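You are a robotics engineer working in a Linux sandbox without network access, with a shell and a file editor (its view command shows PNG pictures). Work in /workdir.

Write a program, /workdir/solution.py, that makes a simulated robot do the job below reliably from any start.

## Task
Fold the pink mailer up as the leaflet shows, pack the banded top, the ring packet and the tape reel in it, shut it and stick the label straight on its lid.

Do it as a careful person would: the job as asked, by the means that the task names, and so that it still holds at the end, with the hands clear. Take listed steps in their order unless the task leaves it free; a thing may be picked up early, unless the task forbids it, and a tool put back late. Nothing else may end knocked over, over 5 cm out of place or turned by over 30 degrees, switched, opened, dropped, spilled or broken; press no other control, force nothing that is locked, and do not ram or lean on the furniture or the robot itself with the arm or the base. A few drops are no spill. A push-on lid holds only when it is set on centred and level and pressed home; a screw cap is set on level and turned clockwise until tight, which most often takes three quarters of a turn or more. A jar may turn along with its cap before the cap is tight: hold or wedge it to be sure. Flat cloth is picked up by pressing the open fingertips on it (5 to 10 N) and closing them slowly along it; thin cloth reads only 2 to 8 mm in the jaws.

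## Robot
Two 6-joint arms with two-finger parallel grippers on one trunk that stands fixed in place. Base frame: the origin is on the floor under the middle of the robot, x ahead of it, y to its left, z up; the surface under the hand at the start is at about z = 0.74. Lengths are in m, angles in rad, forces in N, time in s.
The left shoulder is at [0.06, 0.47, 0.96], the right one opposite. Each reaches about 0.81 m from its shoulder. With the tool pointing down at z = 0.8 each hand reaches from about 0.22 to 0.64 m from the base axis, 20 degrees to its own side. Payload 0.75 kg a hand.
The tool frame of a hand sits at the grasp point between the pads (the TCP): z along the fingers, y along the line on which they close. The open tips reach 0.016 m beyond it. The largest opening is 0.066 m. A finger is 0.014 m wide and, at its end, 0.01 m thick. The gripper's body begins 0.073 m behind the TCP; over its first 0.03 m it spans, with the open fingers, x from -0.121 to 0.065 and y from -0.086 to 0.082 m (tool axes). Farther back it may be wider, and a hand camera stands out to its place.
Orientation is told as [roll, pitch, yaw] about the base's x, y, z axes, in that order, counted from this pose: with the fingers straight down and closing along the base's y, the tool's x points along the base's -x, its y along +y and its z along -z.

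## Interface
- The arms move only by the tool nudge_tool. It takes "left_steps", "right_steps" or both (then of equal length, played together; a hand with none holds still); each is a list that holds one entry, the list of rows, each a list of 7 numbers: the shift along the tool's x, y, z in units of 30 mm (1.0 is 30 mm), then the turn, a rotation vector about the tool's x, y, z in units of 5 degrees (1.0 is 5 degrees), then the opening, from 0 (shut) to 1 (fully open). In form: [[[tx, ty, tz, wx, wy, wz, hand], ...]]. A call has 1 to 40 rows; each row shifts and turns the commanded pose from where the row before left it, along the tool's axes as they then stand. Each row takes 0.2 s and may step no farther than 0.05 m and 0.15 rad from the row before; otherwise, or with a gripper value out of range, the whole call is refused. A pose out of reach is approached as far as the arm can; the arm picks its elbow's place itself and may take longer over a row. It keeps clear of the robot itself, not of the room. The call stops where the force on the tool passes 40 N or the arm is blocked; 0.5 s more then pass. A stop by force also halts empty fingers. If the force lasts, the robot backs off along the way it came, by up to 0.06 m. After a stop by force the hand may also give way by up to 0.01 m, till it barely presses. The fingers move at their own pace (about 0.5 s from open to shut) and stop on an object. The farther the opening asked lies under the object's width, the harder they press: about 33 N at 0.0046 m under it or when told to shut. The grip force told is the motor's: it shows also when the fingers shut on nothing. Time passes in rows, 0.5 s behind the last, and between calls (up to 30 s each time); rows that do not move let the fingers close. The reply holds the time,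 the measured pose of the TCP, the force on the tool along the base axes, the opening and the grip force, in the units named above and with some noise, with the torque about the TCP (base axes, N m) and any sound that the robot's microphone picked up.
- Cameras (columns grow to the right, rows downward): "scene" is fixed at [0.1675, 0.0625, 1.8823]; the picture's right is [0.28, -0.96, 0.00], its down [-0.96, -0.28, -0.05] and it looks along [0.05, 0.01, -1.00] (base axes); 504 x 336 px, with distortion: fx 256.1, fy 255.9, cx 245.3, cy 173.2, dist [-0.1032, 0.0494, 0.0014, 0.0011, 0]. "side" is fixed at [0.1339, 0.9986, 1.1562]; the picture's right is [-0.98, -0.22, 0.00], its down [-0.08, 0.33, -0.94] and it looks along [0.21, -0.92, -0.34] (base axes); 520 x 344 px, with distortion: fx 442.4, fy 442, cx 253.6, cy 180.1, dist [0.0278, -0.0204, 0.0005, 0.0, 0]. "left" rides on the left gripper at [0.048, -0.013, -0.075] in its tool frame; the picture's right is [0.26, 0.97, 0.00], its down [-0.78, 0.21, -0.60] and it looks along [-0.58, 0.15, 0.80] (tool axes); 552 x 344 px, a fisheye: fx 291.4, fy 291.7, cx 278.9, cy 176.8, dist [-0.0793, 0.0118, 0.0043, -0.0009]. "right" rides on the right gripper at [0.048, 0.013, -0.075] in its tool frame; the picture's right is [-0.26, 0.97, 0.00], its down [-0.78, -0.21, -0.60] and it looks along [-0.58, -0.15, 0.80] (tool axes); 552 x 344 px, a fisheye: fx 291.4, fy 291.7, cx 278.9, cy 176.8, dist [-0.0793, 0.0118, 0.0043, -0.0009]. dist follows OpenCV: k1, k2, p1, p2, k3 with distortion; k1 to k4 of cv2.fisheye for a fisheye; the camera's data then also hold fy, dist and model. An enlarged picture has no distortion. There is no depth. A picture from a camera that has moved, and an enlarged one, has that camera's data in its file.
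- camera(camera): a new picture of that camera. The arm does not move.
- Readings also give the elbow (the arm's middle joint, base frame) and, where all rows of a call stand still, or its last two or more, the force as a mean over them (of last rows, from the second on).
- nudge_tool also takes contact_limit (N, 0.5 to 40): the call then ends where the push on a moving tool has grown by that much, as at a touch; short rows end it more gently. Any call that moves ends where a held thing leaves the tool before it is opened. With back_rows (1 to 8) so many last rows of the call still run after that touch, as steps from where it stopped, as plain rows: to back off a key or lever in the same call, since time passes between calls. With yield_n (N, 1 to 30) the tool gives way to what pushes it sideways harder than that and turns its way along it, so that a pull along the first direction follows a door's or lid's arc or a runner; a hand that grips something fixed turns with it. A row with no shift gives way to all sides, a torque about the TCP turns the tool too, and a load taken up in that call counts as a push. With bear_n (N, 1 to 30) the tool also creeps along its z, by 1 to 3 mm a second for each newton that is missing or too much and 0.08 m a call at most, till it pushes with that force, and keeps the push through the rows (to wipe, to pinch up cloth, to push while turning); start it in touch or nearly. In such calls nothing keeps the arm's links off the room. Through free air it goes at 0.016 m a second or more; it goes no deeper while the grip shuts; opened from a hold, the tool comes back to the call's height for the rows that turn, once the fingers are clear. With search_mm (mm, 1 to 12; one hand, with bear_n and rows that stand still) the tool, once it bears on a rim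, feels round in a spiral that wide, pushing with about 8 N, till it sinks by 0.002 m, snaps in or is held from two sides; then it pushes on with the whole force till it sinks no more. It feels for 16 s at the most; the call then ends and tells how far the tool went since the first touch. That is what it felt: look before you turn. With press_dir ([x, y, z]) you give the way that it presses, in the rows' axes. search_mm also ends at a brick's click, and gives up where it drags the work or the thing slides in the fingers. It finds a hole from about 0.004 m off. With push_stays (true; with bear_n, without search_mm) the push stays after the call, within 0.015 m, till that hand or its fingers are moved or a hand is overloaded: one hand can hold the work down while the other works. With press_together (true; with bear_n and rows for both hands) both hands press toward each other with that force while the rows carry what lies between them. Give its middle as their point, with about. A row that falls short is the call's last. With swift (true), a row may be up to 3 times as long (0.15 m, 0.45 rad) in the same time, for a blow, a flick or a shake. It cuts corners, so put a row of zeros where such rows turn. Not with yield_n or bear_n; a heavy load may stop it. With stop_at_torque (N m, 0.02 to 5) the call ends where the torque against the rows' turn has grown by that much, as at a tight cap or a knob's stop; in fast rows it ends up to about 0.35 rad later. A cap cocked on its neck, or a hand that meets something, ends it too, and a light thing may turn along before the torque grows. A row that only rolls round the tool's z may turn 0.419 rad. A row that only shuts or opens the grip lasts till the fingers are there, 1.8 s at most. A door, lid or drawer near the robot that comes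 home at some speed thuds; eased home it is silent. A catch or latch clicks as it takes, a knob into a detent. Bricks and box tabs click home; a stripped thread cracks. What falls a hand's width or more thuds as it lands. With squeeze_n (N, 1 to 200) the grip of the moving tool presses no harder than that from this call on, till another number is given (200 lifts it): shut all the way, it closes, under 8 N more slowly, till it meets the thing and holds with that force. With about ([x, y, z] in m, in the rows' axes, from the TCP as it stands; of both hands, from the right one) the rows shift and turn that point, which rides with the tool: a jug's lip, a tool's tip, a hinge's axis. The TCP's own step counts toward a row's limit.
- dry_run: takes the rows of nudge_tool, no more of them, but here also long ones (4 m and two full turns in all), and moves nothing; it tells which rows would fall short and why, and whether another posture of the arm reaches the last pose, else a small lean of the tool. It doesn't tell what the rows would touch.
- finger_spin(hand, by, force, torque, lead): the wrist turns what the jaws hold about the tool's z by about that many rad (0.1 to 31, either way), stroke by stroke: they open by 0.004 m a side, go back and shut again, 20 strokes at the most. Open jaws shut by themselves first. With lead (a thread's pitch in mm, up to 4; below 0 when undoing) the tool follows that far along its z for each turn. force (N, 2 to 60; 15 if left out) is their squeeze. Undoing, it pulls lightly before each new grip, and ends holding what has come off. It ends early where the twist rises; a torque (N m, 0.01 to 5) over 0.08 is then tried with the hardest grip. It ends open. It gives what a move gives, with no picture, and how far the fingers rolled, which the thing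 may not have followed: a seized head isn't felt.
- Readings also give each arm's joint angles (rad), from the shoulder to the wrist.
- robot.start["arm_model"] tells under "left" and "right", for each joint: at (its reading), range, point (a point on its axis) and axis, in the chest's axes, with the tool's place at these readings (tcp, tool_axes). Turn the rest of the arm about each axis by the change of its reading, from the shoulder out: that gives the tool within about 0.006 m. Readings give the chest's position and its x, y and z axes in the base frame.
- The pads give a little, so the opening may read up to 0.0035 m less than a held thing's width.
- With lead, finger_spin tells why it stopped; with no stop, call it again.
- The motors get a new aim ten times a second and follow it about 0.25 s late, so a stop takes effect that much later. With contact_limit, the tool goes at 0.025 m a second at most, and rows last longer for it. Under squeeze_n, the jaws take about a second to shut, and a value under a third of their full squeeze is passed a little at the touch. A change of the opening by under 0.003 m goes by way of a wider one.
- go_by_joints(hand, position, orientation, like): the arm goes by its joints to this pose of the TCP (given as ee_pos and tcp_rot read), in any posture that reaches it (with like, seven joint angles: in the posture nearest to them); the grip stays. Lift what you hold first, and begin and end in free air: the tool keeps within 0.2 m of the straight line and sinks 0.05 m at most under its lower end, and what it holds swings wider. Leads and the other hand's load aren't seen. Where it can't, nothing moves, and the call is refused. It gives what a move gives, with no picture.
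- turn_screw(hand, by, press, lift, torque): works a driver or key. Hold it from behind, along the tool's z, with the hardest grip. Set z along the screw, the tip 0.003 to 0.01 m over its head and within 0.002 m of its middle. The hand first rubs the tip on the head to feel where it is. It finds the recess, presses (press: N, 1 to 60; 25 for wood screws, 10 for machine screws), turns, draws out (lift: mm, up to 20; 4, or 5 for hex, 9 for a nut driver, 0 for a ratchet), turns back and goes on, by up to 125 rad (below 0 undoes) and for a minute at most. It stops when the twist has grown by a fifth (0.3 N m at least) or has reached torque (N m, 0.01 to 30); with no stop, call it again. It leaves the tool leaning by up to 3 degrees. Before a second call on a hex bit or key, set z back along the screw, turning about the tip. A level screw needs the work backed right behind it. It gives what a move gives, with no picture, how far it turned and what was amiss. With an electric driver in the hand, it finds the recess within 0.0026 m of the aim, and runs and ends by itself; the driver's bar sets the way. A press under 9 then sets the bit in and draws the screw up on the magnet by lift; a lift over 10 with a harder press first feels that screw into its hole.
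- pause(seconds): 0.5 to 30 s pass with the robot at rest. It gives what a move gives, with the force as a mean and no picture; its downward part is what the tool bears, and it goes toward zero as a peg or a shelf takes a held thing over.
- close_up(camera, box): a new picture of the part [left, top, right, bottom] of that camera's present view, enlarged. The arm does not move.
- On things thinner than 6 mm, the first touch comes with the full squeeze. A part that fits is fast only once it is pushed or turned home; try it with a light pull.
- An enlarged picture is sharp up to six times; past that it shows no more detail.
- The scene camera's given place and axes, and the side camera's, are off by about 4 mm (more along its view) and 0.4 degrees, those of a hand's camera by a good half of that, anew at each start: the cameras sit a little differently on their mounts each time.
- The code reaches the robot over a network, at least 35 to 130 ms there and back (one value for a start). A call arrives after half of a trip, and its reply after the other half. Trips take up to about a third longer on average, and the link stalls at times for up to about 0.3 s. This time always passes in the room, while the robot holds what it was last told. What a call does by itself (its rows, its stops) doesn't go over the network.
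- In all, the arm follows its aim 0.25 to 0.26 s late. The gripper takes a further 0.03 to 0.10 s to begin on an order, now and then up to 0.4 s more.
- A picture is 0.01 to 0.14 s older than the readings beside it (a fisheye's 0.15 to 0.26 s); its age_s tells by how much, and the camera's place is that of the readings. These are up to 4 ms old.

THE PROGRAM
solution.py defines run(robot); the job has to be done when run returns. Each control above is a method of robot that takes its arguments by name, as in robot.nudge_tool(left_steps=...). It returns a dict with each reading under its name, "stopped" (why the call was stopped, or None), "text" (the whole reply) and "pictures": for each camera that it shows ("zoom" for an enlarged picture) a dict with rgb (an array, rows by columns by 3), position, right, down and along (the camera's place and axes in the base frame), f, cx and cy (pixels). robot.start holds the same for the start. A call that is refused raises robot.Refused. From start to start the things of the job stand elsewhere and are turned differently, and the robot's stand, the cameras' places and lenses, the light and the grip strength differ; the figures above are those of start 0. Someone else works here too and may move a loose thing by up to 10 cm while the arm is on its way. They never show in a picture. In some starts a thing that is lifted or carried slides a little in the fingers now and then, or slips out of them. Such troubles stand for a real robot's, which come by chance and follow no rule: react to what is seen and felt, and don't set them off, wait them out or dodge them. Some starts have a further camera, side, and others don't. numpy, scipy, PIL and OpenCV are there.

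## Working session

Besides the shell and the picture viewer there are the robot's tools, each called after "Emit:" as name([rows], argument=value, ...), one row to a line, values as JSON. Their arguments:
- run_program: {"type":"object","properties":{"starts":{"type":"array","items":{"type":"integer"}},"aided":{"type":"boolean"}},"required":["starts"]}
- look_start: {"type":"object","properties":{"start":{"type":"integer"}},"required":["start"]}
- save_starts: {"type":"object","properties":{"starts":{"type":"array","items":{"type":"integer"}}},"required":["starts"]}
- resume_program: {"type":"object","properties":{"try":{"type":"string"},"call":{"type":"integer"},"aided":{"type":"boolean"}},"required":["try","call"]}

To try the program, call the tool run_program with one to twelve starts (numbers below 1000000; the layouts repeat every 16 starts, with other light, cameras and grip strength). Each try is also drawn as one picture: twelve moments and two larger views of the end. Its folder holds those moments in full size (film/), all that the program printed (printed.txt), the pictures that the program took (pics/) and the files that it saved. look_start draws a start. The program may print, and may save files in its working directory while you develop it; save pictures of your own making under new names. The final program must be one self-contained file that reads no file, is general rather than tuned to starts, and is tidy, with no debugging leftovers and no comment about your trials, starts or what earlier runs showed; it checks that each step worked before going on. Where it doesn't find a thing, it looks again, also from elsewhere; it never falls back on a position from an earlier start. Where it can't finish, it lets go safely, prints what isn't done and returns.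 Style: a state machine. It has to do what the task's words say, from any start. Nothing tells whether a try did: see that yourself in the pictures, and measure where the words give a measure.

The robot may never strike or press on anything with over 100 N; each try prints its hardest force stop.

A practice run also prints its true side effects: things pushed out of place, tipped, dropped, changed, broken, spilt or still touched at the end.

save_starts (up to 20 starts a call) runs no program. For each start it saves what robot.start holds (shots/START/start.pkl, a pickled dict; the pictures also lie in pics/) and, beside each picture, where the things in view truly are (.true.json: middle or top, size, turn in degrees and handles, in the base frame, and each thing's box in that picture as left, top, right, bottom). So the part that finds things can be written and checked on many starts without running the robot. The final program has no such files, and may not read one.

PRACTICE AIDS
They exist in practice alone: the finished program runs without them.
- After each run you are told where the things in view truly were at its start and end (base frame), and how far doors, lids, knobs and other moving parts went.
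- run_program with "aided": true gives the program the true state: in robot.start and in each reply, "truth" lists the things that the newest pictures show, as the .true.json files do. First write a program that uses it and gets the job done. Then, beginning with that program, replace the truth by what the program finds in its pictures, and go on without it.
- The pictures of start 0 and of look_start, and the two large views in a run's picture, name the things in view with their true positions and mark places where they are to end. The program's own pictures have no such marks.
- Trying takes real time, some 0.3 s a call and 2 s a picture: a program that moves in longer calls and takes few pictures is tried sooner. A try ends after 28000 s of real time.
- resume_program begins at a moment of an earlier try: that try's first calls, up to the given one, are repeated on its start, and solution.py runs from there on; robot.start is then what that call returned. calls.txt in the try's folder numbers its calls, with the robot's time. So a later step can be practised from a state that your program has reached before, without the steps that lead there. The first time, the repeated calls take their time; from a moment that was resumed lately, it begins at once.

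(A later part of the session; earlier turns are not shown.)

```bash
cd /workdir; sed -n 371,722p src/c_work.py
```

```text
        before, after = touch(self.folds[wall]) + 12 * away, touch(86) + 14 * away
        aside = vec(20, 0, 50) if wall == "front" else vec(85, 10, 20)
        self.fly(hand, before + aside + [40, 0, 60], R)
        self.go(hand, dict(p=before + aside, R=R, grip=0), dict(p=before), free=True)
        self.go(hand, dict(p=touch(95), speed=0.04), dict(rows=3))
        self.go(hand, dict(p=after, speed=0.04), dict(p=after + aside), dict(p=after + aside + [40, 0, 60], speed=0.12), free=True)
        self.folds[wall] = 86

    # -- the ears and the side walls

    def push_ear(self, hand, wall, angle=116):
        """Push an ear in with the shut fingers, low down, so that its wall stays as it stands."""
        ear = "right %s ear" % wall

        def push(a, force=0):
            R, folds = tool(np.interp(a, [0, 80], [10, -20]) if wall == "back" else -20, 50, 10), {**self.folds, ear: a}
            return dict(p=against(R, folds, [ear], (113, 62 if wall == "back" else -62)), R=R, grip=0, speed=0.06,
                        force=force * panel_frames(folds)[ear][0][:, 2])

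        entry = push(0)
        aside = entry["p"] + [0, 12 if wall == "back" else -12, 0]
        if self.tip(hand)[2] > 150:
            self.fly(hand, aside + [60, 0, 70], entry["R"])
        self.go(hand, dict(entry, p=aside + [35, 0, 35], speed=0.1), dict(entry, p=aside), free=True)
        self.go(hand, *[push(a, np.interp(a, [0, 40], [0, 5])) for a in np.linspace(0, angle, 9)], dict(rows=5))
        self.go(hand, push(60), dict(p=push(60)["p"] + [45, 0, 25]), free=True)
        self.folds["%s %s ear" % (hand, wall)] = 60

    def spread_ears(self, hand):
        """Push in between two folded ears and spread the fingers, so that the ears stay in by themselves."""
        self.go(hand, dict(p=vec(150, -10, 70), R=tool(-12, 52), grip=0.62), dict(p=vec(122, 0, 22)), free=True)
        self.go(hand, dict(p=vec(52, 3, 18), force=-4 * EX, speed=0.05))
        entered = np.linalg.norm(self.miss(hand)) < 15
        if entered:
            self.go(hand, dict(grip=0.88, rows=4), dict(rows=8))
            self.folds.update({hand + " front ear": 88, hand + " back ear": 88})
        self.go(hand, dict(grip=0.05, force=0 * EZ, rows=10), dict(p=vec(115, 0, 24), speed=0.04), dict(p=vec(170, -20, 100)), free=True)
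        require(entered, "the %s ears are not folded in" % hand)

    def stand_flap(self, hand):
        """Stand the pinched side flap upright, which leaves it standing half way."""
        def held(outer, top):
            folds = {"right outer": outer, "right top": top / 2, "right inner": top / 2}
            return dict(p=self.point("right inner", FLAP_GRIP, folds), R=pad_tool(0, 90 - outer - top), speed=0.06)

        self.go(hand, *[held(*x) for x in np.linspace((10, 52), (88, 4), 8)[1:]], dict(rows=5))
        self.go(hand, *[held(*x) for x in np.linspace((88, 4), (48, 22), 4)[1:]], dict(grip=0.5))
        self.go(hand, dict(p=self.tip(hand) + [25, 0, 45]), free=True)
        self.folds.update({hand + " outer": 45, hand + " top": 8, hand + " inner": 8})

    def die(self, u, w, lean, grip, spin=0, **rest):
        """The hand over a side wall, with the end of its outer pad at u and w; `spin` turns it about the inner pad."""
        R = pad_tool(0, lean, -4, 90)
        inner = vec(u, -16, w) - 66 * grip * R[:, 1] * np.sign(R[0, 1])
        R = R @ rot_z(np.radians(spin))
        return dict(p=inner + 33 * grip * R[:, 1] * np.sign(R[0, 1]), R=R, grip=grip, **{"speed": 0.05, **rest})

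    def fly_die(self, hand, *pose):
        way = self.die(*pose)
        self.fly(hand, way["p"], way["R"], CAMERA_AHEAD)

    def roll_flap(self, hand):
        """Push a side flap up and roll its inner wall over with one finger, while the other backs its outer wall,
        then press the two together and slide the tab into its slot."""
        die, clicks = self.die, self.body.clicks
        self.fly_die(hand, 280, 190, 33, 1, 55)
        self.go(hand, die(265, 120, 33, 1, 55, speed=0.1), die(255, 56, 33, 1, 55, speed=0.1), free=True)
        self.folds.update({hand + " top": 45, hand + " inner": 65})
        self.go(hand, die(135, 54, 33, 1, 28), die(92, 42, 25, 0.9, 10), die(85, 36, 0, 0.7), die(85, 20, 0, 0.58), free=True)
        self.go(hand, die(85, 22, 0, 0.35, rows=3), die(84.5, 25, 0, 0.14, rows=3), dict(grip=0), dict(rows=2), squeeze_n=200)
        self.go(hand, dict(rows=3), die(82, 20, 0, 0, force=-15 * EZ, rows=6), dict(rows=3), squeeze_n=6)
        self.go(hand, dict(force=0 * EZ), die(85, 22, 0, 0.35), squeeze_n=200)
        self.go(hand, dict(grip=0.5), die(96, 100, 0, 0.5, speed=0.08), free=True)
        if self.body.clicks == clicks:
            self.go(hand, die(75, 92, 0, 0), die(75, 77, 0, 0, speed=0.03), dict(force=-21 * EZ), dict(rows=10))
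            self.go(hand, dict(force=0 * EZ), die(75, 100, 0, 0), die(96, 130, 0, 0.5), free=True)

    def carry(self, hand, goal):
        """Take the mailer by a rolled side wall and slide it to a place."""
        self.fly_die(hand, 96, 170, 0, 0.5)
        self.go(hand, self.die(96, 100, 0, 0.5, speed=0.1), self.die(96, 45, 0, 0.5), free=True)
        self.go(hand, dict(grip=0), dict(rows=2))
        path = [Place(*x) for x in np.linspace(self.place.x, goal.x, 5)[1:]]
        self.place = goal
        self.go(hand, *[self.die(80, 46, 0, 0, place=place) for place in path], dict(grip=0.5), dict(rows=2),
                self.die(96, 100, 0, 0.5), free=True)

    # -- the goods

    def table_views(self):
        """Pictures of the table, first its left side, with the left arm out of the way; each with its corners."""
        self.body.jump("left", vec(0.16, 0.62, 1.05), rot_z(0.9) @ DOWN)
        for low, high in (((0.19, 0.14), (0.62, 0.72)), ((0.19, -0.35), (0.62, 0.3))):
            yield self.body.from_above(corners(low, high, TABLE), 0), low, high
        for y in (0.55, 0.35, 0.15, -0.05):
            yield self.overlook("left", 0.38, y), (0.19, y - 0.16), (0.62, y + 0.16)

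    def search_good(self, name):
        for view, low, high in self.table_views():
            spot = find_good(view, name, low, high, TABLE + 0.014)
            if spot is not None:
                return spot
        raise Trouble("the %s was not found" % name)

    def grasp_turns(self, name, spot, posture):
        """The turns and postures of the left hand over a thing: first those clear of the room and near to a posture."""
        arm, p = self.arms["left"], vec(*spot[:2], TABLE + 0.004)
        room = np.r_[BASE_EDGE, rim_points(self.place, self.folds, self.body.scene.t)]
        options = []
        for yaw in spot[2] + np.radians(np.arange(0, 360, 15 if name == "tape reel" else 180)):
            R = rot_z(yaw) @ DOWN
            q = arm.solve(p, R, posture)
            if q is not None and abs(q[5]) < 2.85:
                options.append((abs(q[5] - posture[5]) + max(0, 45 - body_clearance(p, R, room)) / 6, yaw, q))
        return [option[1:] for option in sorted(options, key=lambda option: option[0])]

    def hover(self, name, spot, posture):
        """Bring the left hand's camera straight over a thing, and give the hand's turn."""
        for yaw, q in self.grasp_turns(name, spot, posture):
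            R = rot_z(yaw) @ DOWN @ rot_y(np.radians(20))
            with suppress(Refusal):
                self.body.jump("left", vec(*spot[:2], TABLE + 0.2) - R @ vec(0.048, 0, -0.091), R, q)
                return yaw
        raise Trouble("the %s is out of reach" % name)

    def pick(self, name, spot, posture):
        """Look at a thing from above with the hand's camera, and again just before gripping it, and lift it."""
        def sighting(view):
            return find_good(view, name, spot[:2] - 0.09, spot[:2] + 0.09, TABLE + 0.02, MM)

        body, grip = self.body, min(1, (GOODS[name][1] + 13) / 66)
        yaw = self.hover(name, spot, posture)
        view = body.picture("left")
        seen = sighting(view)
        require(seen is not None and np.linalg.norm(seen[:2] - spot[:2]) < 0.02, "the %s is not where it was" % name)
        R = rot_z(yaw if name == "tape reel" else yaw + wrap(seen[2] - yaw, np.pi)) @ DOWN
        fingers = [seen[:2] + side * (33 * grip + 4) * MM * R[:2, 1] for side in (1, -1)]
        p = vec(*seen[:2], TABLE + 0.003 + BOARD * any(on_board(view, finger) for finger in fingers))
        body.move({"left": [Way(p + 0.07 * EZ, R, grip), Way(p + 0.028 * EZ, speed=0.05)]}, free=True)
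        body.settle("left")
        body.move({"left": [Way(rows=2)]})
        again = sighting(body.picture("left"))
        require(again is None or np.linalg.norm(again[:2] - seen[:2]) < 0.015, "the %s has been moved" % name)
        body.move({"left": [Way(p, speed=0.04)]})
        require(body.error("left")[2] < 0.008, "the fingers did not get round the %s" % name)
        body.move({"left": [Way(grip=0, rows=4), Way(rows=2)]}, squeeze_n=200)
        self.check_held(name)
        self.carried["left"] = p, R, 0.005
        body.move({"left": [Way(vec(*p[:2], CARRY_HEIGHT))]}, holding=True)
        self.check_held(name)

    def check_held(self, name):
        require(abs(self.arms["left"].width / MM - GOODS[name][1]) < 8, "the %s is not in the hand" % name)

    def move_aside(self, name, spots, plan, least_y):
        spot = spots.pop(name)
        goal = free_spot(plan, name, spot, spots, least_y)
        self.pick(name, spot, PLAIN)
        self.body.move({"left": [Way(goal + 0.1 * EZ), Way(goal + 0.02 * EZ), Way(goal + 0.002 * EZ, speed=0.03)]}, holding=True)
        del self.carried["left"]
        self.body.move({"left": [Way(grip=1, rows=3), Way(rows=2), Way(goal + 0.12 * EZ)]}, free=True)

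    def lay_in(self, name, spot):
        """Pick one of the goods up and lay it in the mailer, on top of those before it."""
        p, R, near = {"banded top": (vec(0, 9, 42), pad_tool(-90, 20, 0, 90), PLAIN),
                      "ring packet": (vec(0, 6, 25), pad_tool(0, 0, -12, 90), CAMERA_AHEAD),
                      "tape reel": (vec(0, 6, 41), pad_tool(0, 0, -12, 90), CAMERA_AHEAD)}[name]
        arm, over = self.arms["left"], p - (125 - p[2]) * R[:, 2]
        beside = self.way("left", vec(200, -40, 145), R, speed=0.1)
        posture = arm.reach(beside.p, beside.R, near)
        self.pick(name, spot, posture)
        half_way = Way((arm.pose(arm.aim)[0] + beside.p) / 2, arm.pose((arm.aim + posture) / 2)[1], speed=0.1)
        self.body.move({"left": [half_way, beside, self.way("left", over)]}, holding=True)
        self.body.settle("left")
        self.go("left", dict(p=p, speed=0.05), holding=True)
        self.check_held(name)
        require(np.linalg.norm(self.miss("left")) < 10, "the %s did not go into the mailer" % name)
        del self.carried["left"]
        self.go("left", dict(grip=(arm.width + 0.009) / 0.066, rows=3), dict(rows=2), dict(p=over, speed=0.06), free=True)
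        middle, top = self.place.origin[:2], TABLE + 0.02 + 0.016 * list(GOODS).index(name)
        inside = find_good(self.body.picture("left"), name, middle - (0.06, 0.1), middle + (0.06, 0.1), top, MM)
        self.body.move({"left": [beside]}, free=True)
        require(inside is not None, "the %s does not show in the mailer" % name)

    # -- shutting the lid

    def beside(self, panel, u, v, d, rise, folds, **rest):
        """The hand coming from the side, `rise` degrees off level, closing across a panel, `d` mm before its point (u, v)."""
        R, t = panel_frames({**self.folds, **folds})[panel]
        return dict(p=R @ vec(u, v, CARD / 2 + d) + t, R=R @ turn(-np.pi / 2 * EX) @ tool(0, 90 - rise), **rest)

    def roll_tuck(self, hand):
        """Take the tuck flap from the side and roll it over."""
        def at(lid, tuck, u=55, **rest):
            return self.beside("tuck", u, 255, 0, 4, {"lid": lid, "tuck": tuck}, speed=0.06, **rest)

        lid, tuck = self.folds.get("lid", 0), self.folds.get("tuck", 0)
        self.fly(hand, at(lid, tuck, 170)["p"] + 20 * EZ, at(lid, tuck)["R"], SIDE_ON)
        self.go(hand, at(lid, tuck, 150, grip=0.6), at(lid, tuck, 90), free=True)
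        self.body.settle(hand)
        self.go(hand, at(lid, tuck), dict(grip=0.12, rows=3), dict(grip=0), dict(rows=2), squeeze_n=12)
        self.check_pinch(hand)
        self.go(hand, *[at(lid + (24 - lid) * t ** 0.7, tuck + (102 - tuck) * t) for t in np.linspace(0, 1, 9)[1:]])
        self.go(hand, at(16, 78), at(8, 54), dict(grip=0.5, rows=3), at(8, 54, 175), free=True, squeeze_n=200)
        self.folds.update(lid=8, tuck=54)

    def pinch_wing(self, hand):
        """Sweep a wing in with the front finger till the rear one is behind the lid, and pinch it flat."""
        def at(u, s, d, grip=0.55, speed=0.05, **rest):
            return self.beside("lid", u, 122.2 + s, d, 30, {}, grip=grip, speed=speed, **rest)

        self.fly(hand, at(190, 90, -38)["p"], at(190, 90, -38)["R"], SIDE_ON)
        self.go(hand, at(190, 90, -38), at(116, 52, -38), free=True)
        self.body.settle(hand)
        self.go(hand, at(116, 52, -28), at(110, 53, -7), at(97, 55, 7), at(79, 57, 12), at(60, 56, 10), at(54, 56, 8, 0.35),
                at(54, 56, 3, 0.13, rows=4), dict(rows=18), squeeze_n=200)
        self.go(hand, at(56, 56, 10), at(115, 62, 10), at(190, 100, 10, speed=0.1), free=True)
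        self.folds[hand + " wing"] = 88

    def astride(self, lid, tuck=None, lean=10):
        """The hand over the ridge between lid and tuck flap: its front fingertip on the flap, its rear one on the lid.
        With no angle for the flap, only the rear one touches."""
        R, grip = pad_tool(-90, lean, 25, 90), 1 if tuck is None else 0.72
        frames = panel_frames({"back": 90, "lid": lid, "tuck": tuck or 0})
        front = -R[:, 1] * np.sign(R[1, 1])

        def touch(panel, finger):
            axes, shift = frames[panel]
            ends = [finger * (33 * grip + y) * front + x * R[:, 0] for x in (-7, 7) for y in (0, 10)]
            return axes[:, 2], axes[:, 2] @ shift - max(ends @ axes[:, 2])

        def along(panel, finger, v):
            axes, shift = frames[panel]
            return axes[:, 1], v + axes[:, 1] @ (shift - finger * 33 * grip * front)

        if tuck is None:
            conditions, force = [touch("lid", -1), along("lid", -1, 172)], -8 * EZ
        else:
            conditions, force = [touch("tuck", 1), along("tuck", 1, 263) if lid < 20 else touch("lid", -1)], 0 * EZ
        return dict(p=np.linalg.solve(*zip((EX, -45), *conditions)), R=R, grip=grip, force=force, speed=0.04)

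    def tuck_in(self, hand):
        """Steer the tuck flap in behind the front wall while the other hand backs the box, and press the lid down."""
        stop, R = other(hand), tool(25, 60)
        behind = against(R, {"back": 87}, ["back"], (55, 79))
        self.fly(stop, behind + [100, 10, 70], R)
        self.go(stop, dict(p=behind + [50, 12, 15], R=R, grip=0), dict(p=behind + [0, 8, 0]), free=True)
        self.body.settle(stop)
        self.go(stop, dict(p=behind, speed=0.02))
        lid = self.folds["lid"] + self.folds["back"] - 90
        first = self.astride(lid, self.folds["tuck"])
        first["p"][1] += 73 * cosd(self.folds["back"])
        self.fly(hand, first["p"] + [30, 0, 45], first["R"])
        self.go(hand, dict(first, p=first["p"] + 12 * EZ), free=True)
        self.body.settle(hand)
        path = [(3, 68), (7, 82), (12, 96), (20, 106), (30, 110), (42, 110), (54, 110), (64, 109)]
        self.go(hand, first, *[self.astride(max(a, lid), tuck) for a, tuck in path])
        self.go(hand, self.astride(72, None, -5), self.astride(82, None, -20), self.astride(94, None, -20), dict(rows=10))
        self.go(hand, dict(force=0 * EZ), dict(p=self.tip(hand) + [20, 0, 60]), dict(p=vec(120, -36, 170), speed=0.12), free=True)
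        self.go(stop, dict(p=behind + [10, 7, 0]), dict(p=behind + [100, 10, 70]), free=True)
        self.folds.update(lid=95, tuck=82)

    def press_lid(self, hand):
        """Press the lid home near its front edge."""
        def at(lid):
            return dict(p=against(R, {"back": 83, "lid": lid}, ["lid"], (0, 198)), R=R, grip=0, speed=0.04)

        R, lid = tool(-30, 15), min(self.folds["lid"], 90)
        self.fly(hand, at(lid)["p"] + [20, 0, 70], R)
        self.go(hand, dict(at(lid), p=at(lid)["p"] + 12 * EZ), free=True)
        self.body.settle(hand)
        self.go(hand, *[at(a) for a in np.linspace(lid, 97, 5)], dict(force=-6 * EZ), dict(rows=15))
        self.go(hand, dict(force=0 * EZ), dict(p=at(97)["p"] + [20, 0, 70], speed=0.06), free=True)
        self.folds.update(lid=97, tuck=82)

    # -- the label

    def search_label(self):
        """Look for the label on its feeder, first with the right arm out of the way, then with that hand's camera."""
        self.body.jump("right", vec(0.16, -0.62, 1.05), rot_z(-0.9) @ DOWN)
        for low, high in (((0.19, -0.62), (0.52, -0.15)), ((0.17, -0.8), (0.66, 0.1))):
            label = find_label(self.body.from_above(corners(low, high, FEEDER_TOP), 0), low, high)
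            if label:
                return label
        for y in (-0.5, -0.3):
            label = find_label(self.overlook("right", 0.35, y), (0.19, y - 0.16), (0.55, y + 0.16))
            if label:
                return label
        raise Trouble("the label was not found")

    def peel(self, label):
        """Look at the label with the hand's camera, pinch the corner that overhangs the feeder, and lift it off."""
        over = self.way("right", vec(20, -45, 160), tool(0, 20, 90), place=label)
        self.body.jump("right", over.p, over.R)
        self.go("right", dict(grip=1, rows=3))
        seen = find_label(self.body.picture("right"), label.x[:2] - 0.09, label.x[:2] + 0.09, MM,
                          np.degrees(label.x[2]) + vec(-6, 0, 6))
        require(seen, "the label is not where it was")
        R, p = tool(0, 60, 90), vec(*LABEL_PINCH, 75)
        entry = self.way("right", p - 60 * R[:, 2] + [0, -15, 15], R, place=seen)
        self.body.jump("right", entry.p, entry.R, SIDE_ON)
        self.go("right", dict(p=p + [35, -8, 4], R=R, grip=0.3, place=seen), free=True)
        self.body.settle("right")
        self.go("right", dict(p=p, speed=0.03, place=seen), dict(grip=0, rows=3), dict(rows=3),
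                dict(p=p + [0, -2, 45], speed=0.03, place=seen), dict(p=p + [0, 0, 85], place=seen), squeeze_n=200)
        self.carried["right"] = seen.at(p + 20 * EZ), seen.R @ R, -1

    def label_goal(self):
        return self.point("lid", (20, 169.7), self.folds) + CARD / 2 * EZ

    def see_label(self, centre, slope):
        """How far a label over the lid is from a point, and its turn."""
        view = self.body.from_above(self.place.at(centre + corners((-60, -60), (60, 60), 0)))
        found = fit_label(view, self.place, centre, slope)
        require(found is not None, "the label does not show over the lid")
        return found

    def lay_label(self):
        """Line the held label up over the lid by eye, tack it with the other hand, and let go."""
        goal = vec(*self.label_goal()[:2], 76)
        R, p = tool(0, 75, 90), goal + [LABEL_PINCH[0] - 4, LABEL_PINCH[1], 14]
        self.go("right", dict(p=p + [120, 0, 65], R=R, speed=0.1), dict(p=p + 16 * EZ), free=True)
        for _ in range(4):
            self.body.settle("right", within=MM)
            miss = self.see_label(goal + [1, 0, self.tip("right")[2] - 84], vec(0.38, -0.06)) + [0, 0, LABEL_DROOP]
            back = rot_z(-miss[2])
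            p, R = goal + back @ (vec(*self.tip("right")[:2], p[2]) - goal - [miss[0], miss[1], 0]), back @ R
            if np.abs(miss / [3, 1.2, 0.015]).max() < 1:
                break
            self.go("right", dict(p=p + 16 * EZ, R=R, speed=0.03), free=True)
        self.go("right", dict(p=p, R=R, speed=0.02))
        del self.carried["right"]
        tack = goal * [-1, 1, 1] + [19, 0, 4]
        self.fly("left", tack + [60, 0, 80], tool(0, 30))
        self.go("left", dict(p=tack + 12 * EZ, R=tool(0, 30), grip=0.7), free=True)
        self.body.settle("left")
        self.go("left", dict(p=tack, speed=0.02), dict(force=-6 * EZ), dict(rows=3))
        self.go("right", dict(p=p + 4 * EZ, grip=0.15, rows=3), dict(rows=2), dict(p=p + [30, 0, 4], speed=0.02),
                dict(p=p + [90, 0, 40]), free=True)
        self.go("left", dict(force=0 * EZ), dict(p=tack + [10, 0, 50]), free=True)

    def dab(self, middle):
        """Press the label down all over with the shut fingertips."""
        R, ways = tool(0, 5), []
        for k, u in enumerate((22, 7, -7, -22)):
            for v in vec(-32, -11, 11, 32) * (-1) ** k:
                p = middle * [-1, 1, 1] + [u, v, 0]
                ways += [dict(p=p + 9 * EZ, R=R, grip=0), dict(p=p, speed=0.04), dict(force=-6 * EZ), dict(rows=2),
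                         dict(p=p + 9 * EZ, force=0 * EZ)]
        self.fly("left", ways[0]["p"] + 60 * EZ, R)
        self.go("left", *ways, dict(p=ways[-1]["p"] + 60 * EZ), free=True)
```

```bash
cd /workdir; cat src/b_move.py; cat rehearse.py; cat tr.sh; cat p1.py
```

```text
# ---------------------------------------------------------------- moving and looking

# Postures, as joint angles to stay near.
PLAIN = vec(1, 0.5, 1.5, 0, 1, 0)
CAMERA_AHEAD = vec(1, 0.5, 1.5, 0, 1, -2.5)
SIDE_ON = vec(0.5, 0.8, 1.6, -1.6, -0.9, 1.5)


def tool(azimuth, tilt, spin=0):
    """Tool axes in the mailer's frame, for a right hand. The hand leans by `tilt` degrees toward `azimuth`
    (0 is right, -90 the front); with no spin the fingers close level and the camera is underneath."""
    return rot_z(np.radians(azimuth)) @ rot_y(np.radians(tilt)) @ np.diag([1.0, -1, -1]) @ rot_z(np.radians(spin))


def pad_tool(facing, out, side=0, camera=-90):
    """Tool axes with the fingers closing along the azimuth `facing`. The hand leans that way by `out` degrees, and by
    `side` degrees toward its camera, which stands `camera` degrees round from there."""
    return rot_z(np.radians(facing)) @ rot_y(np.radians(out)) @ tool(camera, side)


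def pad_corner(R, grip, outward):
    """From the middle of the hand: the lower corner of the outer finger's pad, with the height of the lowest point."""
    y = R[:, 1] * np.sign(R[:, 1] @ outward)
    corner = 33 * grip * y - 7 * R[:, 0] * np.sign(R[2, 0].round(6))
    return corner + EZ * min(0, 10 * y[2])


def finger_shape(fingers):
    """Points on the edges of the fingers named by 1 and -1 (mm, in the tool's axes, from the inner edge of the end)."""
    z = np.arange(0, 90, 2.0)
    wide, thick = np.minimum(28, 7 + z * 0.32), np.clip(0.45 * z, 10, 26)
    return np.concatenate([np.c_[sx * x, sy * y, -z] for sx in (1, -1) for sy in fingers
                           for x, y in ((wide, 0 * z), (7 + 0 * z, thick), ((wide + 7) / 2, thick / 2))])


def against(R, folds, panels, uv, finger=0, grip=0.0, face=-1):
    """Where the hand is when a finger (0 for both, shut) touches, over `uv`, the outer face of some panels that lie
    in one plane. With face=1 it is the inner face."""
    axes, shift = panel_frames(folds)[panels[0]]
    points = finger_shape([finger] if finger else [1, -1]) @ R.T @ axes + vec(*uv, 0)
    outlines = [np.array(PANELS[name][3], np.float32) for name in panels]
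    over = [any(cv2.pointPolygonTest(o, (u, v), False) >= 0 for o in outlines) for u, v, _ in points]
    height = CARD * (face > 0) - face * (face * points[over, 2]).min()
    return axes @ vec(*uv, height) + shift - R[:, 1] * 33 * grip * finger


class Way:
    """A waypoint of the fingertips in the base frame. What is left out stays as it was."""

    def __init__(self, p=None, R=None, grip=None, force=None, speed=0.08, rows=1):
        self.p, self.R, self.grip, self.force, self.speed, self.rows = p, R, grip, force, speed, rows


class Body:
    """Both arms and the cameras."""

    def __init__(self, robot):
        self.robot = robot
        self.arms = {h: Arm(h, robot.start) for h in HANDS}
        self.scene = View(robot.start["pictures"]["scene"])
        self.scene.camera, self.scene_error = "scene", np.zeros(6)
        self.clicks = 0

    def call(self, name, **arguments):
        try:
            reply = getattr(self.robot, name)(**arguments)
        except self.robot.Refused as refusal:
            raise Refusal(str(refusal))
        self.clicks += len(re.findall(r"heard:.*click", reply["text"]))
        if "left_joint angles" in reply:
            for arm in self.arms.values():
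                arm.read(reply)
        return reply

    def halted(self):
        for arm in self.arms.values():
            arm.halted()

    def by_joints(self, hand, p, R, like):
        """Go through free air by the joints. This also ties the commanded pose to a known one."""
        arm = self.arms[hand]
        q = arm.reach(p, R, like)
        command = q - arm.offset - arm.trail(q, 0)
        tcp, axes = arm.chain(command, arm.TO_TCP)[:2]
        reply = self.call("go_by_joints", hand=hand, position=tcp.tolist(), like=np.insert(command, 2, 0).tolist(),
                          orientation=Rotation.from_matrix(axes @ DOWN).as_euler("xyz").tolist())
        if reply["stopped"]:
            self.halted()
            raise Trouble(reply["stopped"])
        arm.command, arm.aim, arm.force, arm.bias, arm.travel = command, arm.q, np.zeros(3), np.zeros(6), np.zeros(6)
        arm.lean = np.clip((q - arm.q) / (arm.trail(q, 0) - arm.trail(q, 1)), -1, 1)

    def jump(self, hand, p, R, like=PLAIN):
        """Go through free air; where there is no direct way, by way of a pose above the goal."""
        self.arms[hand].reach(p, R, like)
        try:
            self.by_joints(hand, p, R, like)
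        except Refusal:
            with suppress(Refusal):
                self.by_joints(hand, vec(0.33, -0.36 * SIGN[hand], 1.05), DOWN, PLAIN)
            with suppress(Refusal):
                self.by_joints(hand, vec(p[0], p[1], max(p[2], 1.0)), R, like)
            self.by_joints(hand, p, R, like)

    def leg(self, arm, state, way):
        """A function giving (p, R, grip, force) part of the way to a waypoint, and how many rows it needs."""
        q, grip0, force0 = state
        p0, R0 = arm.pose(q)
        p1, R1 = p0 if way.p is None else way.p, R0 if way.R is None else way.R
        grip1, force1 = grip0 if way.grip is None else way.grip, force0 if way.force is None else way.force
        twist = turn_of(R0.T @ R1)
        rows = max(way.rows, np.linalg.norm(p1 - p0) / (0.2 * way.speed), np.linalg.norm(twist) / 0.09,
                   np.linalg.norm(force1 - force0) / 4)
        notches = max(1, int(abs(grip1 - grip0) / 0.065))
        return (lambda t: (p0 + (p1 - p0) * t, R0 @ turn(twist * t),
                           grip1 + (grip0 - grip1) * np.floor((1 - t) * notches + 0.49) / notches,
                           force0 + (force1 - force0) * t)), int(np.ceil(rows - 1e-6))

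    def plan(self, ways):
        """Joint angles, grips and forces, row by row, for lists of waypoints that the hands pass together."""
        state = {h: (self.arms[h].aim, self.arms[h].grip, self.arms[h].force) for h in ways}
        steps = {h: [] for h in ways}
        for i in range(max(map(len, ways.values()))):
            legs = {h: self.leg(self.arms[h], state[h], w[i] if i < len(w) else Way()) for h, w in ways.items()}
            n = max(rows for _, rows in legs.values())
            for rows in (n, 2 * n, 4 * n):
                paths = {h: self.joint_path(self.arms[h], state[h][0], part, rows) for h, (part, _) in legs.items()}
                if all(paths.values()):
                    break
            else:
                raise Trouble("a hand cannot follow its path")
            for h, path in paths.items():
                steps[h] += path
                state[h] = path[-1]
        return steps

    @staticmethod
    def joint_path(arm, q, part, rows):
        path = []
        for t in np.arange(1, rows + 1) / rows:
            p, R, grip, force = part(t)
            before, q = q, arm.solve(p, R, q)
            if q is None or np.abs(q - before).max() > 0.2:
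                return None
            path.append((q, grip, force))
        return path

    def move(self, ways, free=False, holding=False, **options):
        """Pass the waypoints. `free` says that the hands end touching nothing, `holding` that they carry a thing."""
        steps = self.plan(ways)
        for h in steps:
            self.arms[h].travel = np.zeros(6)
            if free:
                self.arms[h].bias = np.zeros(6)
        first, stops, length = 0, 0, max(map(len, steps.values()))
        while first < length:
            rows = {h + "_steps": [[self.arms[h].row_to(*s) for s in steps[h][first:first + 40]]] for h in steps}
            try:
                stopped = self.call("nudge_tool", **rows, **options)["stopped"]
            except Refusal as refusal:
                stopped = str(refusal)
            if not stopped:
                first += 40
                continue
            still = {arm: (arm.aim, arm.force, arm.lean, arm.bias) for h, arm in self.arms.items() if h not in ways}
            self.halted()
            # Card that only leant on a finger counts as a held thing too: go on, and let the other hand press again.
            row, stops = re.search(r"in row (\d+)", stopped), stops + 1
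            require(row and "held thing left" in stopped and not holding and stops < 10, stopped)
            first += max(0, int(row.group(1)) - 1)
            for arm, state in still.items():
                arm.aim, arm.force, arm.lean, arm.bias = state
                steps[arm.hand] = [(arm.aim, arm.grip, arm.force)] * length
        for h in ways if free else ():
            self.arms[h].learn()

    def error(self, hand):
        """How far the fingertips are from where they were sent."""
        arm = self.arms[hand]
        return arm.pose()[0] - arm.pose(arm.aim)[0]

    def settle(self, *hands, within=1.5 * MM):
        """Work off what friction has left of the last move. Only for hands that touch nothing."""
        for _ in range(3):
            off = [h for h in hands if np.linalg.norm(self.error(h)) > within]
            if not off:
                return
            rows = {}
            for h in off:
                arm = self.arms[h]
                goal, miss = arm.aim, arm.q - arm.aim
                sliding = (miss * arm.lean < 0) & (np.abs(arm.lean) > 0.9)
                arm.bias += 0.5 * miss * sliding
                arm.aim = goal + miss * (np.abs(miss) > 0.0008)
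                rows[h + "_steps"] = [[arm.row_to(goal, arm.grip, arm.force)]]
            self.call("nudge_tool", **rows)

    def picture(self, camera, box=None):
        if box is None:
            view = View(self.call("camera", camera=camera)["pictures"][camera])
        else:
            view = View(self.call("close_up", camera=camera, box=[int(round(x)) for x in box])["pictures"]["zoom"])
        view.camera = camera
        view.reading = self.arms[camera].reading if camera in self.arms else None
        self.correct(view)
        view.hide([hull for hand, arm in self.arms.items() if hand != camera for hull in arm.hulls()])
        return view

    def correct(self, view):
        """Put the camera of a view where it truly was."""
        R, t = view.told
        if view.camera in self.arms:
            arm = self.arms[view.camera]
            view.R, view.t = hand_camera(arm, view, arm.offset, arm.mount)
        elif view.camera == "scene":
            view.R, view.t = turn(self.scene_error[:3]) @ R, t + self.scene_error[3:]

    def from_above(self, points, margin=0.02):
        """An enlarged scene picture that holds these points."""
        q = self.scene.project(points)
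        pad = margin * self.scene.data["f"] / np.linalg.norm(np.mean(points, 0) - self.scene.t)
        h, w = self.scene.light.shape
        low, high = np.maximum(q.min(0) - pad, 0), np.minimum(q.max(0) + pad, [w, h])
        return self.picture("scene", [*low, *high])


def hand_camera(arm, view, offset, mount):
    p0, R0 = arm.pose(view.reading)
    p1, R1 = arm.pose(view.reading + offset)
    return R1 @ turn(mount[:3]) @ R0.T @ view.told[0], p1 + R1 @ (R0.T @ (view.told[1] - p0) + mount[3:])


def find_blank(view):
    """The place of the flat blank, by laying its shape over the pink of a picture in all turns."""
    cell = 0.004
    xs, ys = np.arange(-0.1, 0.85, cell), np.arange(-0.6, 0.6, cell)
    q = view.project(np.stack(np.meshgrid(xs, ys, [TABLE + CARD * MM], indexing="ij"), -1)[:, :, 0])
    score = (view.sample(view.evidence, q) * view.inside(q)).astype(np.float32)
    half = np.array([p for line in BLANK_HALF for p in line])
    shape = np.r_[half, half[::-1] * [-1, 1]]
    best = (-np.inf,)
    for yaw in np.radians(np.arange(-70, 71, 2)):
        pattern = np.zeros((161, 161), np.float32)
        corners = np.c_[shape, np.zeros(len(shape))] @ rot_z(yaw - np.pi / 2).T * MM / cell + 80
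        cv2.fillPoly(pattern, [np.round(corners[:, 1::-1]).astype(np.int32)], 1)
        fit = cv2.filter2D(score, -1, pattern, borderType=cv2.BORDER_CONSTANT) / pattern.sum()
        i, j = np.unravel_index(fit.argmax(), fit.shape)
        best = max(best, (fit[i, j], xs[i], ys[j], yaw))
    return fit_blank(view, Place(*best[1:])) if best[0] > 0.5 else None


def fit_blank(view, place, reaches=(10, 5, 3)):
    P, N = blank_outline()
    for reach in reaches:
        seen, edge, normal = view.match_outline(place.at(P), N @ place.R.T, reach)
        if seen.sum() < 60:
            return None
        fit = least_squares(lambda x: ((view.project(Place(*x).at(P[seen])) - edge) * normal).sum(1), place.x,
                            loss="cauchy", f_scale=reach / 8, x_scale=0.01)
        place = Place(*fit.x)
    return place


def locate_camera(view, place):
    """Move a view's camera to where the flat blank says it is; gives the weight matrix of that pose, or None."""
    P, N = blank_outline()
    P, N = place.at(P), N @ place.R.T
    for reach in (36, 24, 14, 8, 5, 4):
        seen, edge, normal = view.match_outline(P, N, reach)
        if seen.sum() < 40:
            return None

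        def misfit(x):
            q = view.project(P[seen], turn(x[:3]) @ view.R, view.t + x[3:])
            return np.r_[((q - edge) * normal).sum(1), x[:3] * 3, x[3:] * 30]

        fit = least_squares(misfit, np.zeros(6), loss="soft_l1" if reach > 10 else "cauchy", f_scale=reach / 10,
                            x_scale=0.01)
        view.R, view.t = turn(fit.x[:3]) @ view.R, view.t + fit.x[3:]
    if (np.abs(fit.fun[:-6]) < 0.5).sum() < max(90, 0.75 * seen.sum()):
        return None
    spread = np.linalg.inv(fit.jac.T @ fit.jac) * 0.36 + np.diag([0.001 ** 2] * 3 + [0.0003 ** 2] * 3)
    return np.linalg.cholesky(np.linalg.inv(spread)).T


def calibrate_arms(body, place, views):
    """Fit the joints' offsets, the cameras' mounts and the blank's place to located hand pictures."""
    def misfit(x):
        true, out = Place(*(place.x + x[24:])), []
        spin = true.R @ place.R.T
        for view, weight in views:
            own = x[:12] if view.camera == "left" else x[12:24]
            R, t = hand_camera(body.arms[view.camera], view, own[:6], own[6:])
            out += list(weight @ np.r_[turn_of(spin @ view.R @ R.T), true.at(place.local(view.t)) - t])
        return np.r_[out, x / np.r_[np.tile([0.015, 0.006, 0.008, 0.04, 0.04, 0.04] + [0.003] * 6, 2), [0.01] * 3]]

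    while True:
        require(all(sum(view.camera == hand for view, _ in views) > 2 for hand in HANDS), "the hands' cameras did not see the blank")
        fit = least_squares(misfit, np.zeros(27), loss="soft_l1", x_scale=0.01)
        errors = np.sqrt(np.mean(fit.fun[:-27].reshape(-1, 6) ** 2, 1))
        if errors.max() < 2.5:
            break
        views.pop(errors.argmax())
    for arm, own in zip(body.arms.values(), (fit.x[:12], fit.x[12:24])):
        arm.aim = arm.aim + own[:6] - arm.offset
        arm.offset, arm.mount = own[:6], own[6:]
    return Place(*(place.x + fit.x[24:]))


def calibrate_scene(body, place, view):
    """Fit the scene camera's pose to a picture of the blank at a known place."""
    P, N = blank_outline()
    P, N = place.at(P), N @ place.R.T
    for reach in (14, 6, 3):
        seen, edge, normal = view.match_outline(P, N, reach)

        def misfit(x):
            q = view.project(P[seen], turn(x[:3]) @ view.told[0], view.told[1] + x[3:])
            return np.r_[((q - edge) * normal).sum(1), x / 0.005]

        body.scene_error = least_squares(misfit, body.scene_error, loss="soft_l1", f_scale=0.5, x_scale=0.01).x
        body.correct(view)
    body.correct(body.scene)


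def body_clearance(p, R, points):
    """How far (mm) some points are from the gripper's rail, camera and bracket."""
    local = (points - p) @ R / MM
    return min(np.linalg.norm(np.maximum(0, np.maximum(low - local, local - high)), axis=1).min()
               for low, high in Arm.PARTS[:3])


BASE_EDGE = np.array([(x, y, 0.833) for x in (0.10, 0.12, 0.14, 0.16, 0.18) for y in np.arange(-0.7, 0.7, 0.02)])
# offline rehearsal: the arms follow their aims exactly, all checks pass; tells of reach and joint limits
from dev import *
import types
def rehearse(edge,line,feeder,label_x):
    st=pickle.load(open('shots/0/start.pkl','rb'))
    class Refused(Exception): pass
    job=Job(types.SimpleNamespace(start=st,Refused=Refused)); b=job.body; seen=set()
    def call(name,**a):
        b.clicks+=1
        if name=='go_by_joints': b.arms[a['hand']].reading=np.delete(a['like'],2)
        for h,arm in b.arms.items():
            if h+'_steps' in a or a.get('hand')==h:
                if name=='nudge_tool': arm.reading=arm.aim-arm.offset
                arm.width=max(arm.grip*0.066+np.linalg.norm(arm.force)*0.0002,0.002); q=arm.q
                m=np.minimum(q-arm.LOW,arm.HIGH-q); d=np.linalg.norm(arm.chain(q)[2][3]-arm.shoulder)
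                if (m.min()<0.1 or d>0.585 or abs(q[4])<0.15) and (caller(),h) not in seen: seen.add((caller(),h)); print('   ',caller(),h,np.round(q,2),'reach %.3f'%d)
        return dict(stopped=None,text='')
    b.call=call; b.picture=lambda *a:None; b.from_above=lambda *a:None
    for a in b.arms.values(): a.learn=lambda:None
    job.look=lambda *a,**k:None
    J.measure_mailer=lambda v,p,f,s:(p,{**f,**{k:90 for k in s if 'wing' in k}},1)
    job.least_x,job.line,job.feeder=max(0.3,label_x-0.005),line,feeder; job.place=Place(0.36,0.02,0.3)
    job.search_label=lambda:Place(label_x,feeder-0.059,0); J.find_label=lambda *a:job.search_label(); job.see_label=lambda *a:np.zeros(3)
    job.search_good=lambda n:vec(0.4,0.4,0); job.check_held=lambda n:None; J.find_good=lambda *a:vec(0.4,0.4,0); J.on_board=lambda *a:True
    state=('square_up',)
    while state:
        try: state=job.enter(*state)
        except Trouble as e: print('TROUBLE',state,e,caller_of(e)); return
    print('ok',edge,line,feeder)
for a in ((0.18,-0.05,-0.33,0.275),(0.25,-0.05,-0.33,0.375),(0.25,0.07,-0.215,0.375),(0.18,0.07,-0.215,0.275),(0.2,0.0,-0.378,0.325)): rehearse(*a)
#!/bin/bash
# troubles of a batch
for d in runs/$1*; do echo "#### $d"; grep -A1 "TROUBLE" $d/notes.txt | grep -v "^--" | cut -c1-${2:-200} | sed "s/Trouble(//; s/the readings are from after the stop.*measured one//" | awk -v full=${3:-1} '/TROUBLE/{k=$0; sub(/\[[0-9]+\]/,"",k); show=(c[k]++<full); if(show) print; else printf "%s again; ",$1; next} show{print}'; grep -h "MOVED\|REFUSED\|thud\|crack\|label-lid\|END" $d/notes.txt | cut -c1-170 | awk '/REFUSED/{r++; if(r>2) next} {print}'; done
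def sub(f,old,new):
    s=open(f).read(); assert s.count(old)==1,(f,s.count(old),old); open(f,'w').write(s.replace(old,new))
def cut(f,a,b,new):
    s=open(f).read(); i=s.index(a); j=s.index(b,i); open(f,'w').write(s[:i]+new+s[j:])
A,G,B,C,D=['/workdir/src/'+x+'.py' for x in ('a_base','a_goods','b_move','c_work','d_job')]
```

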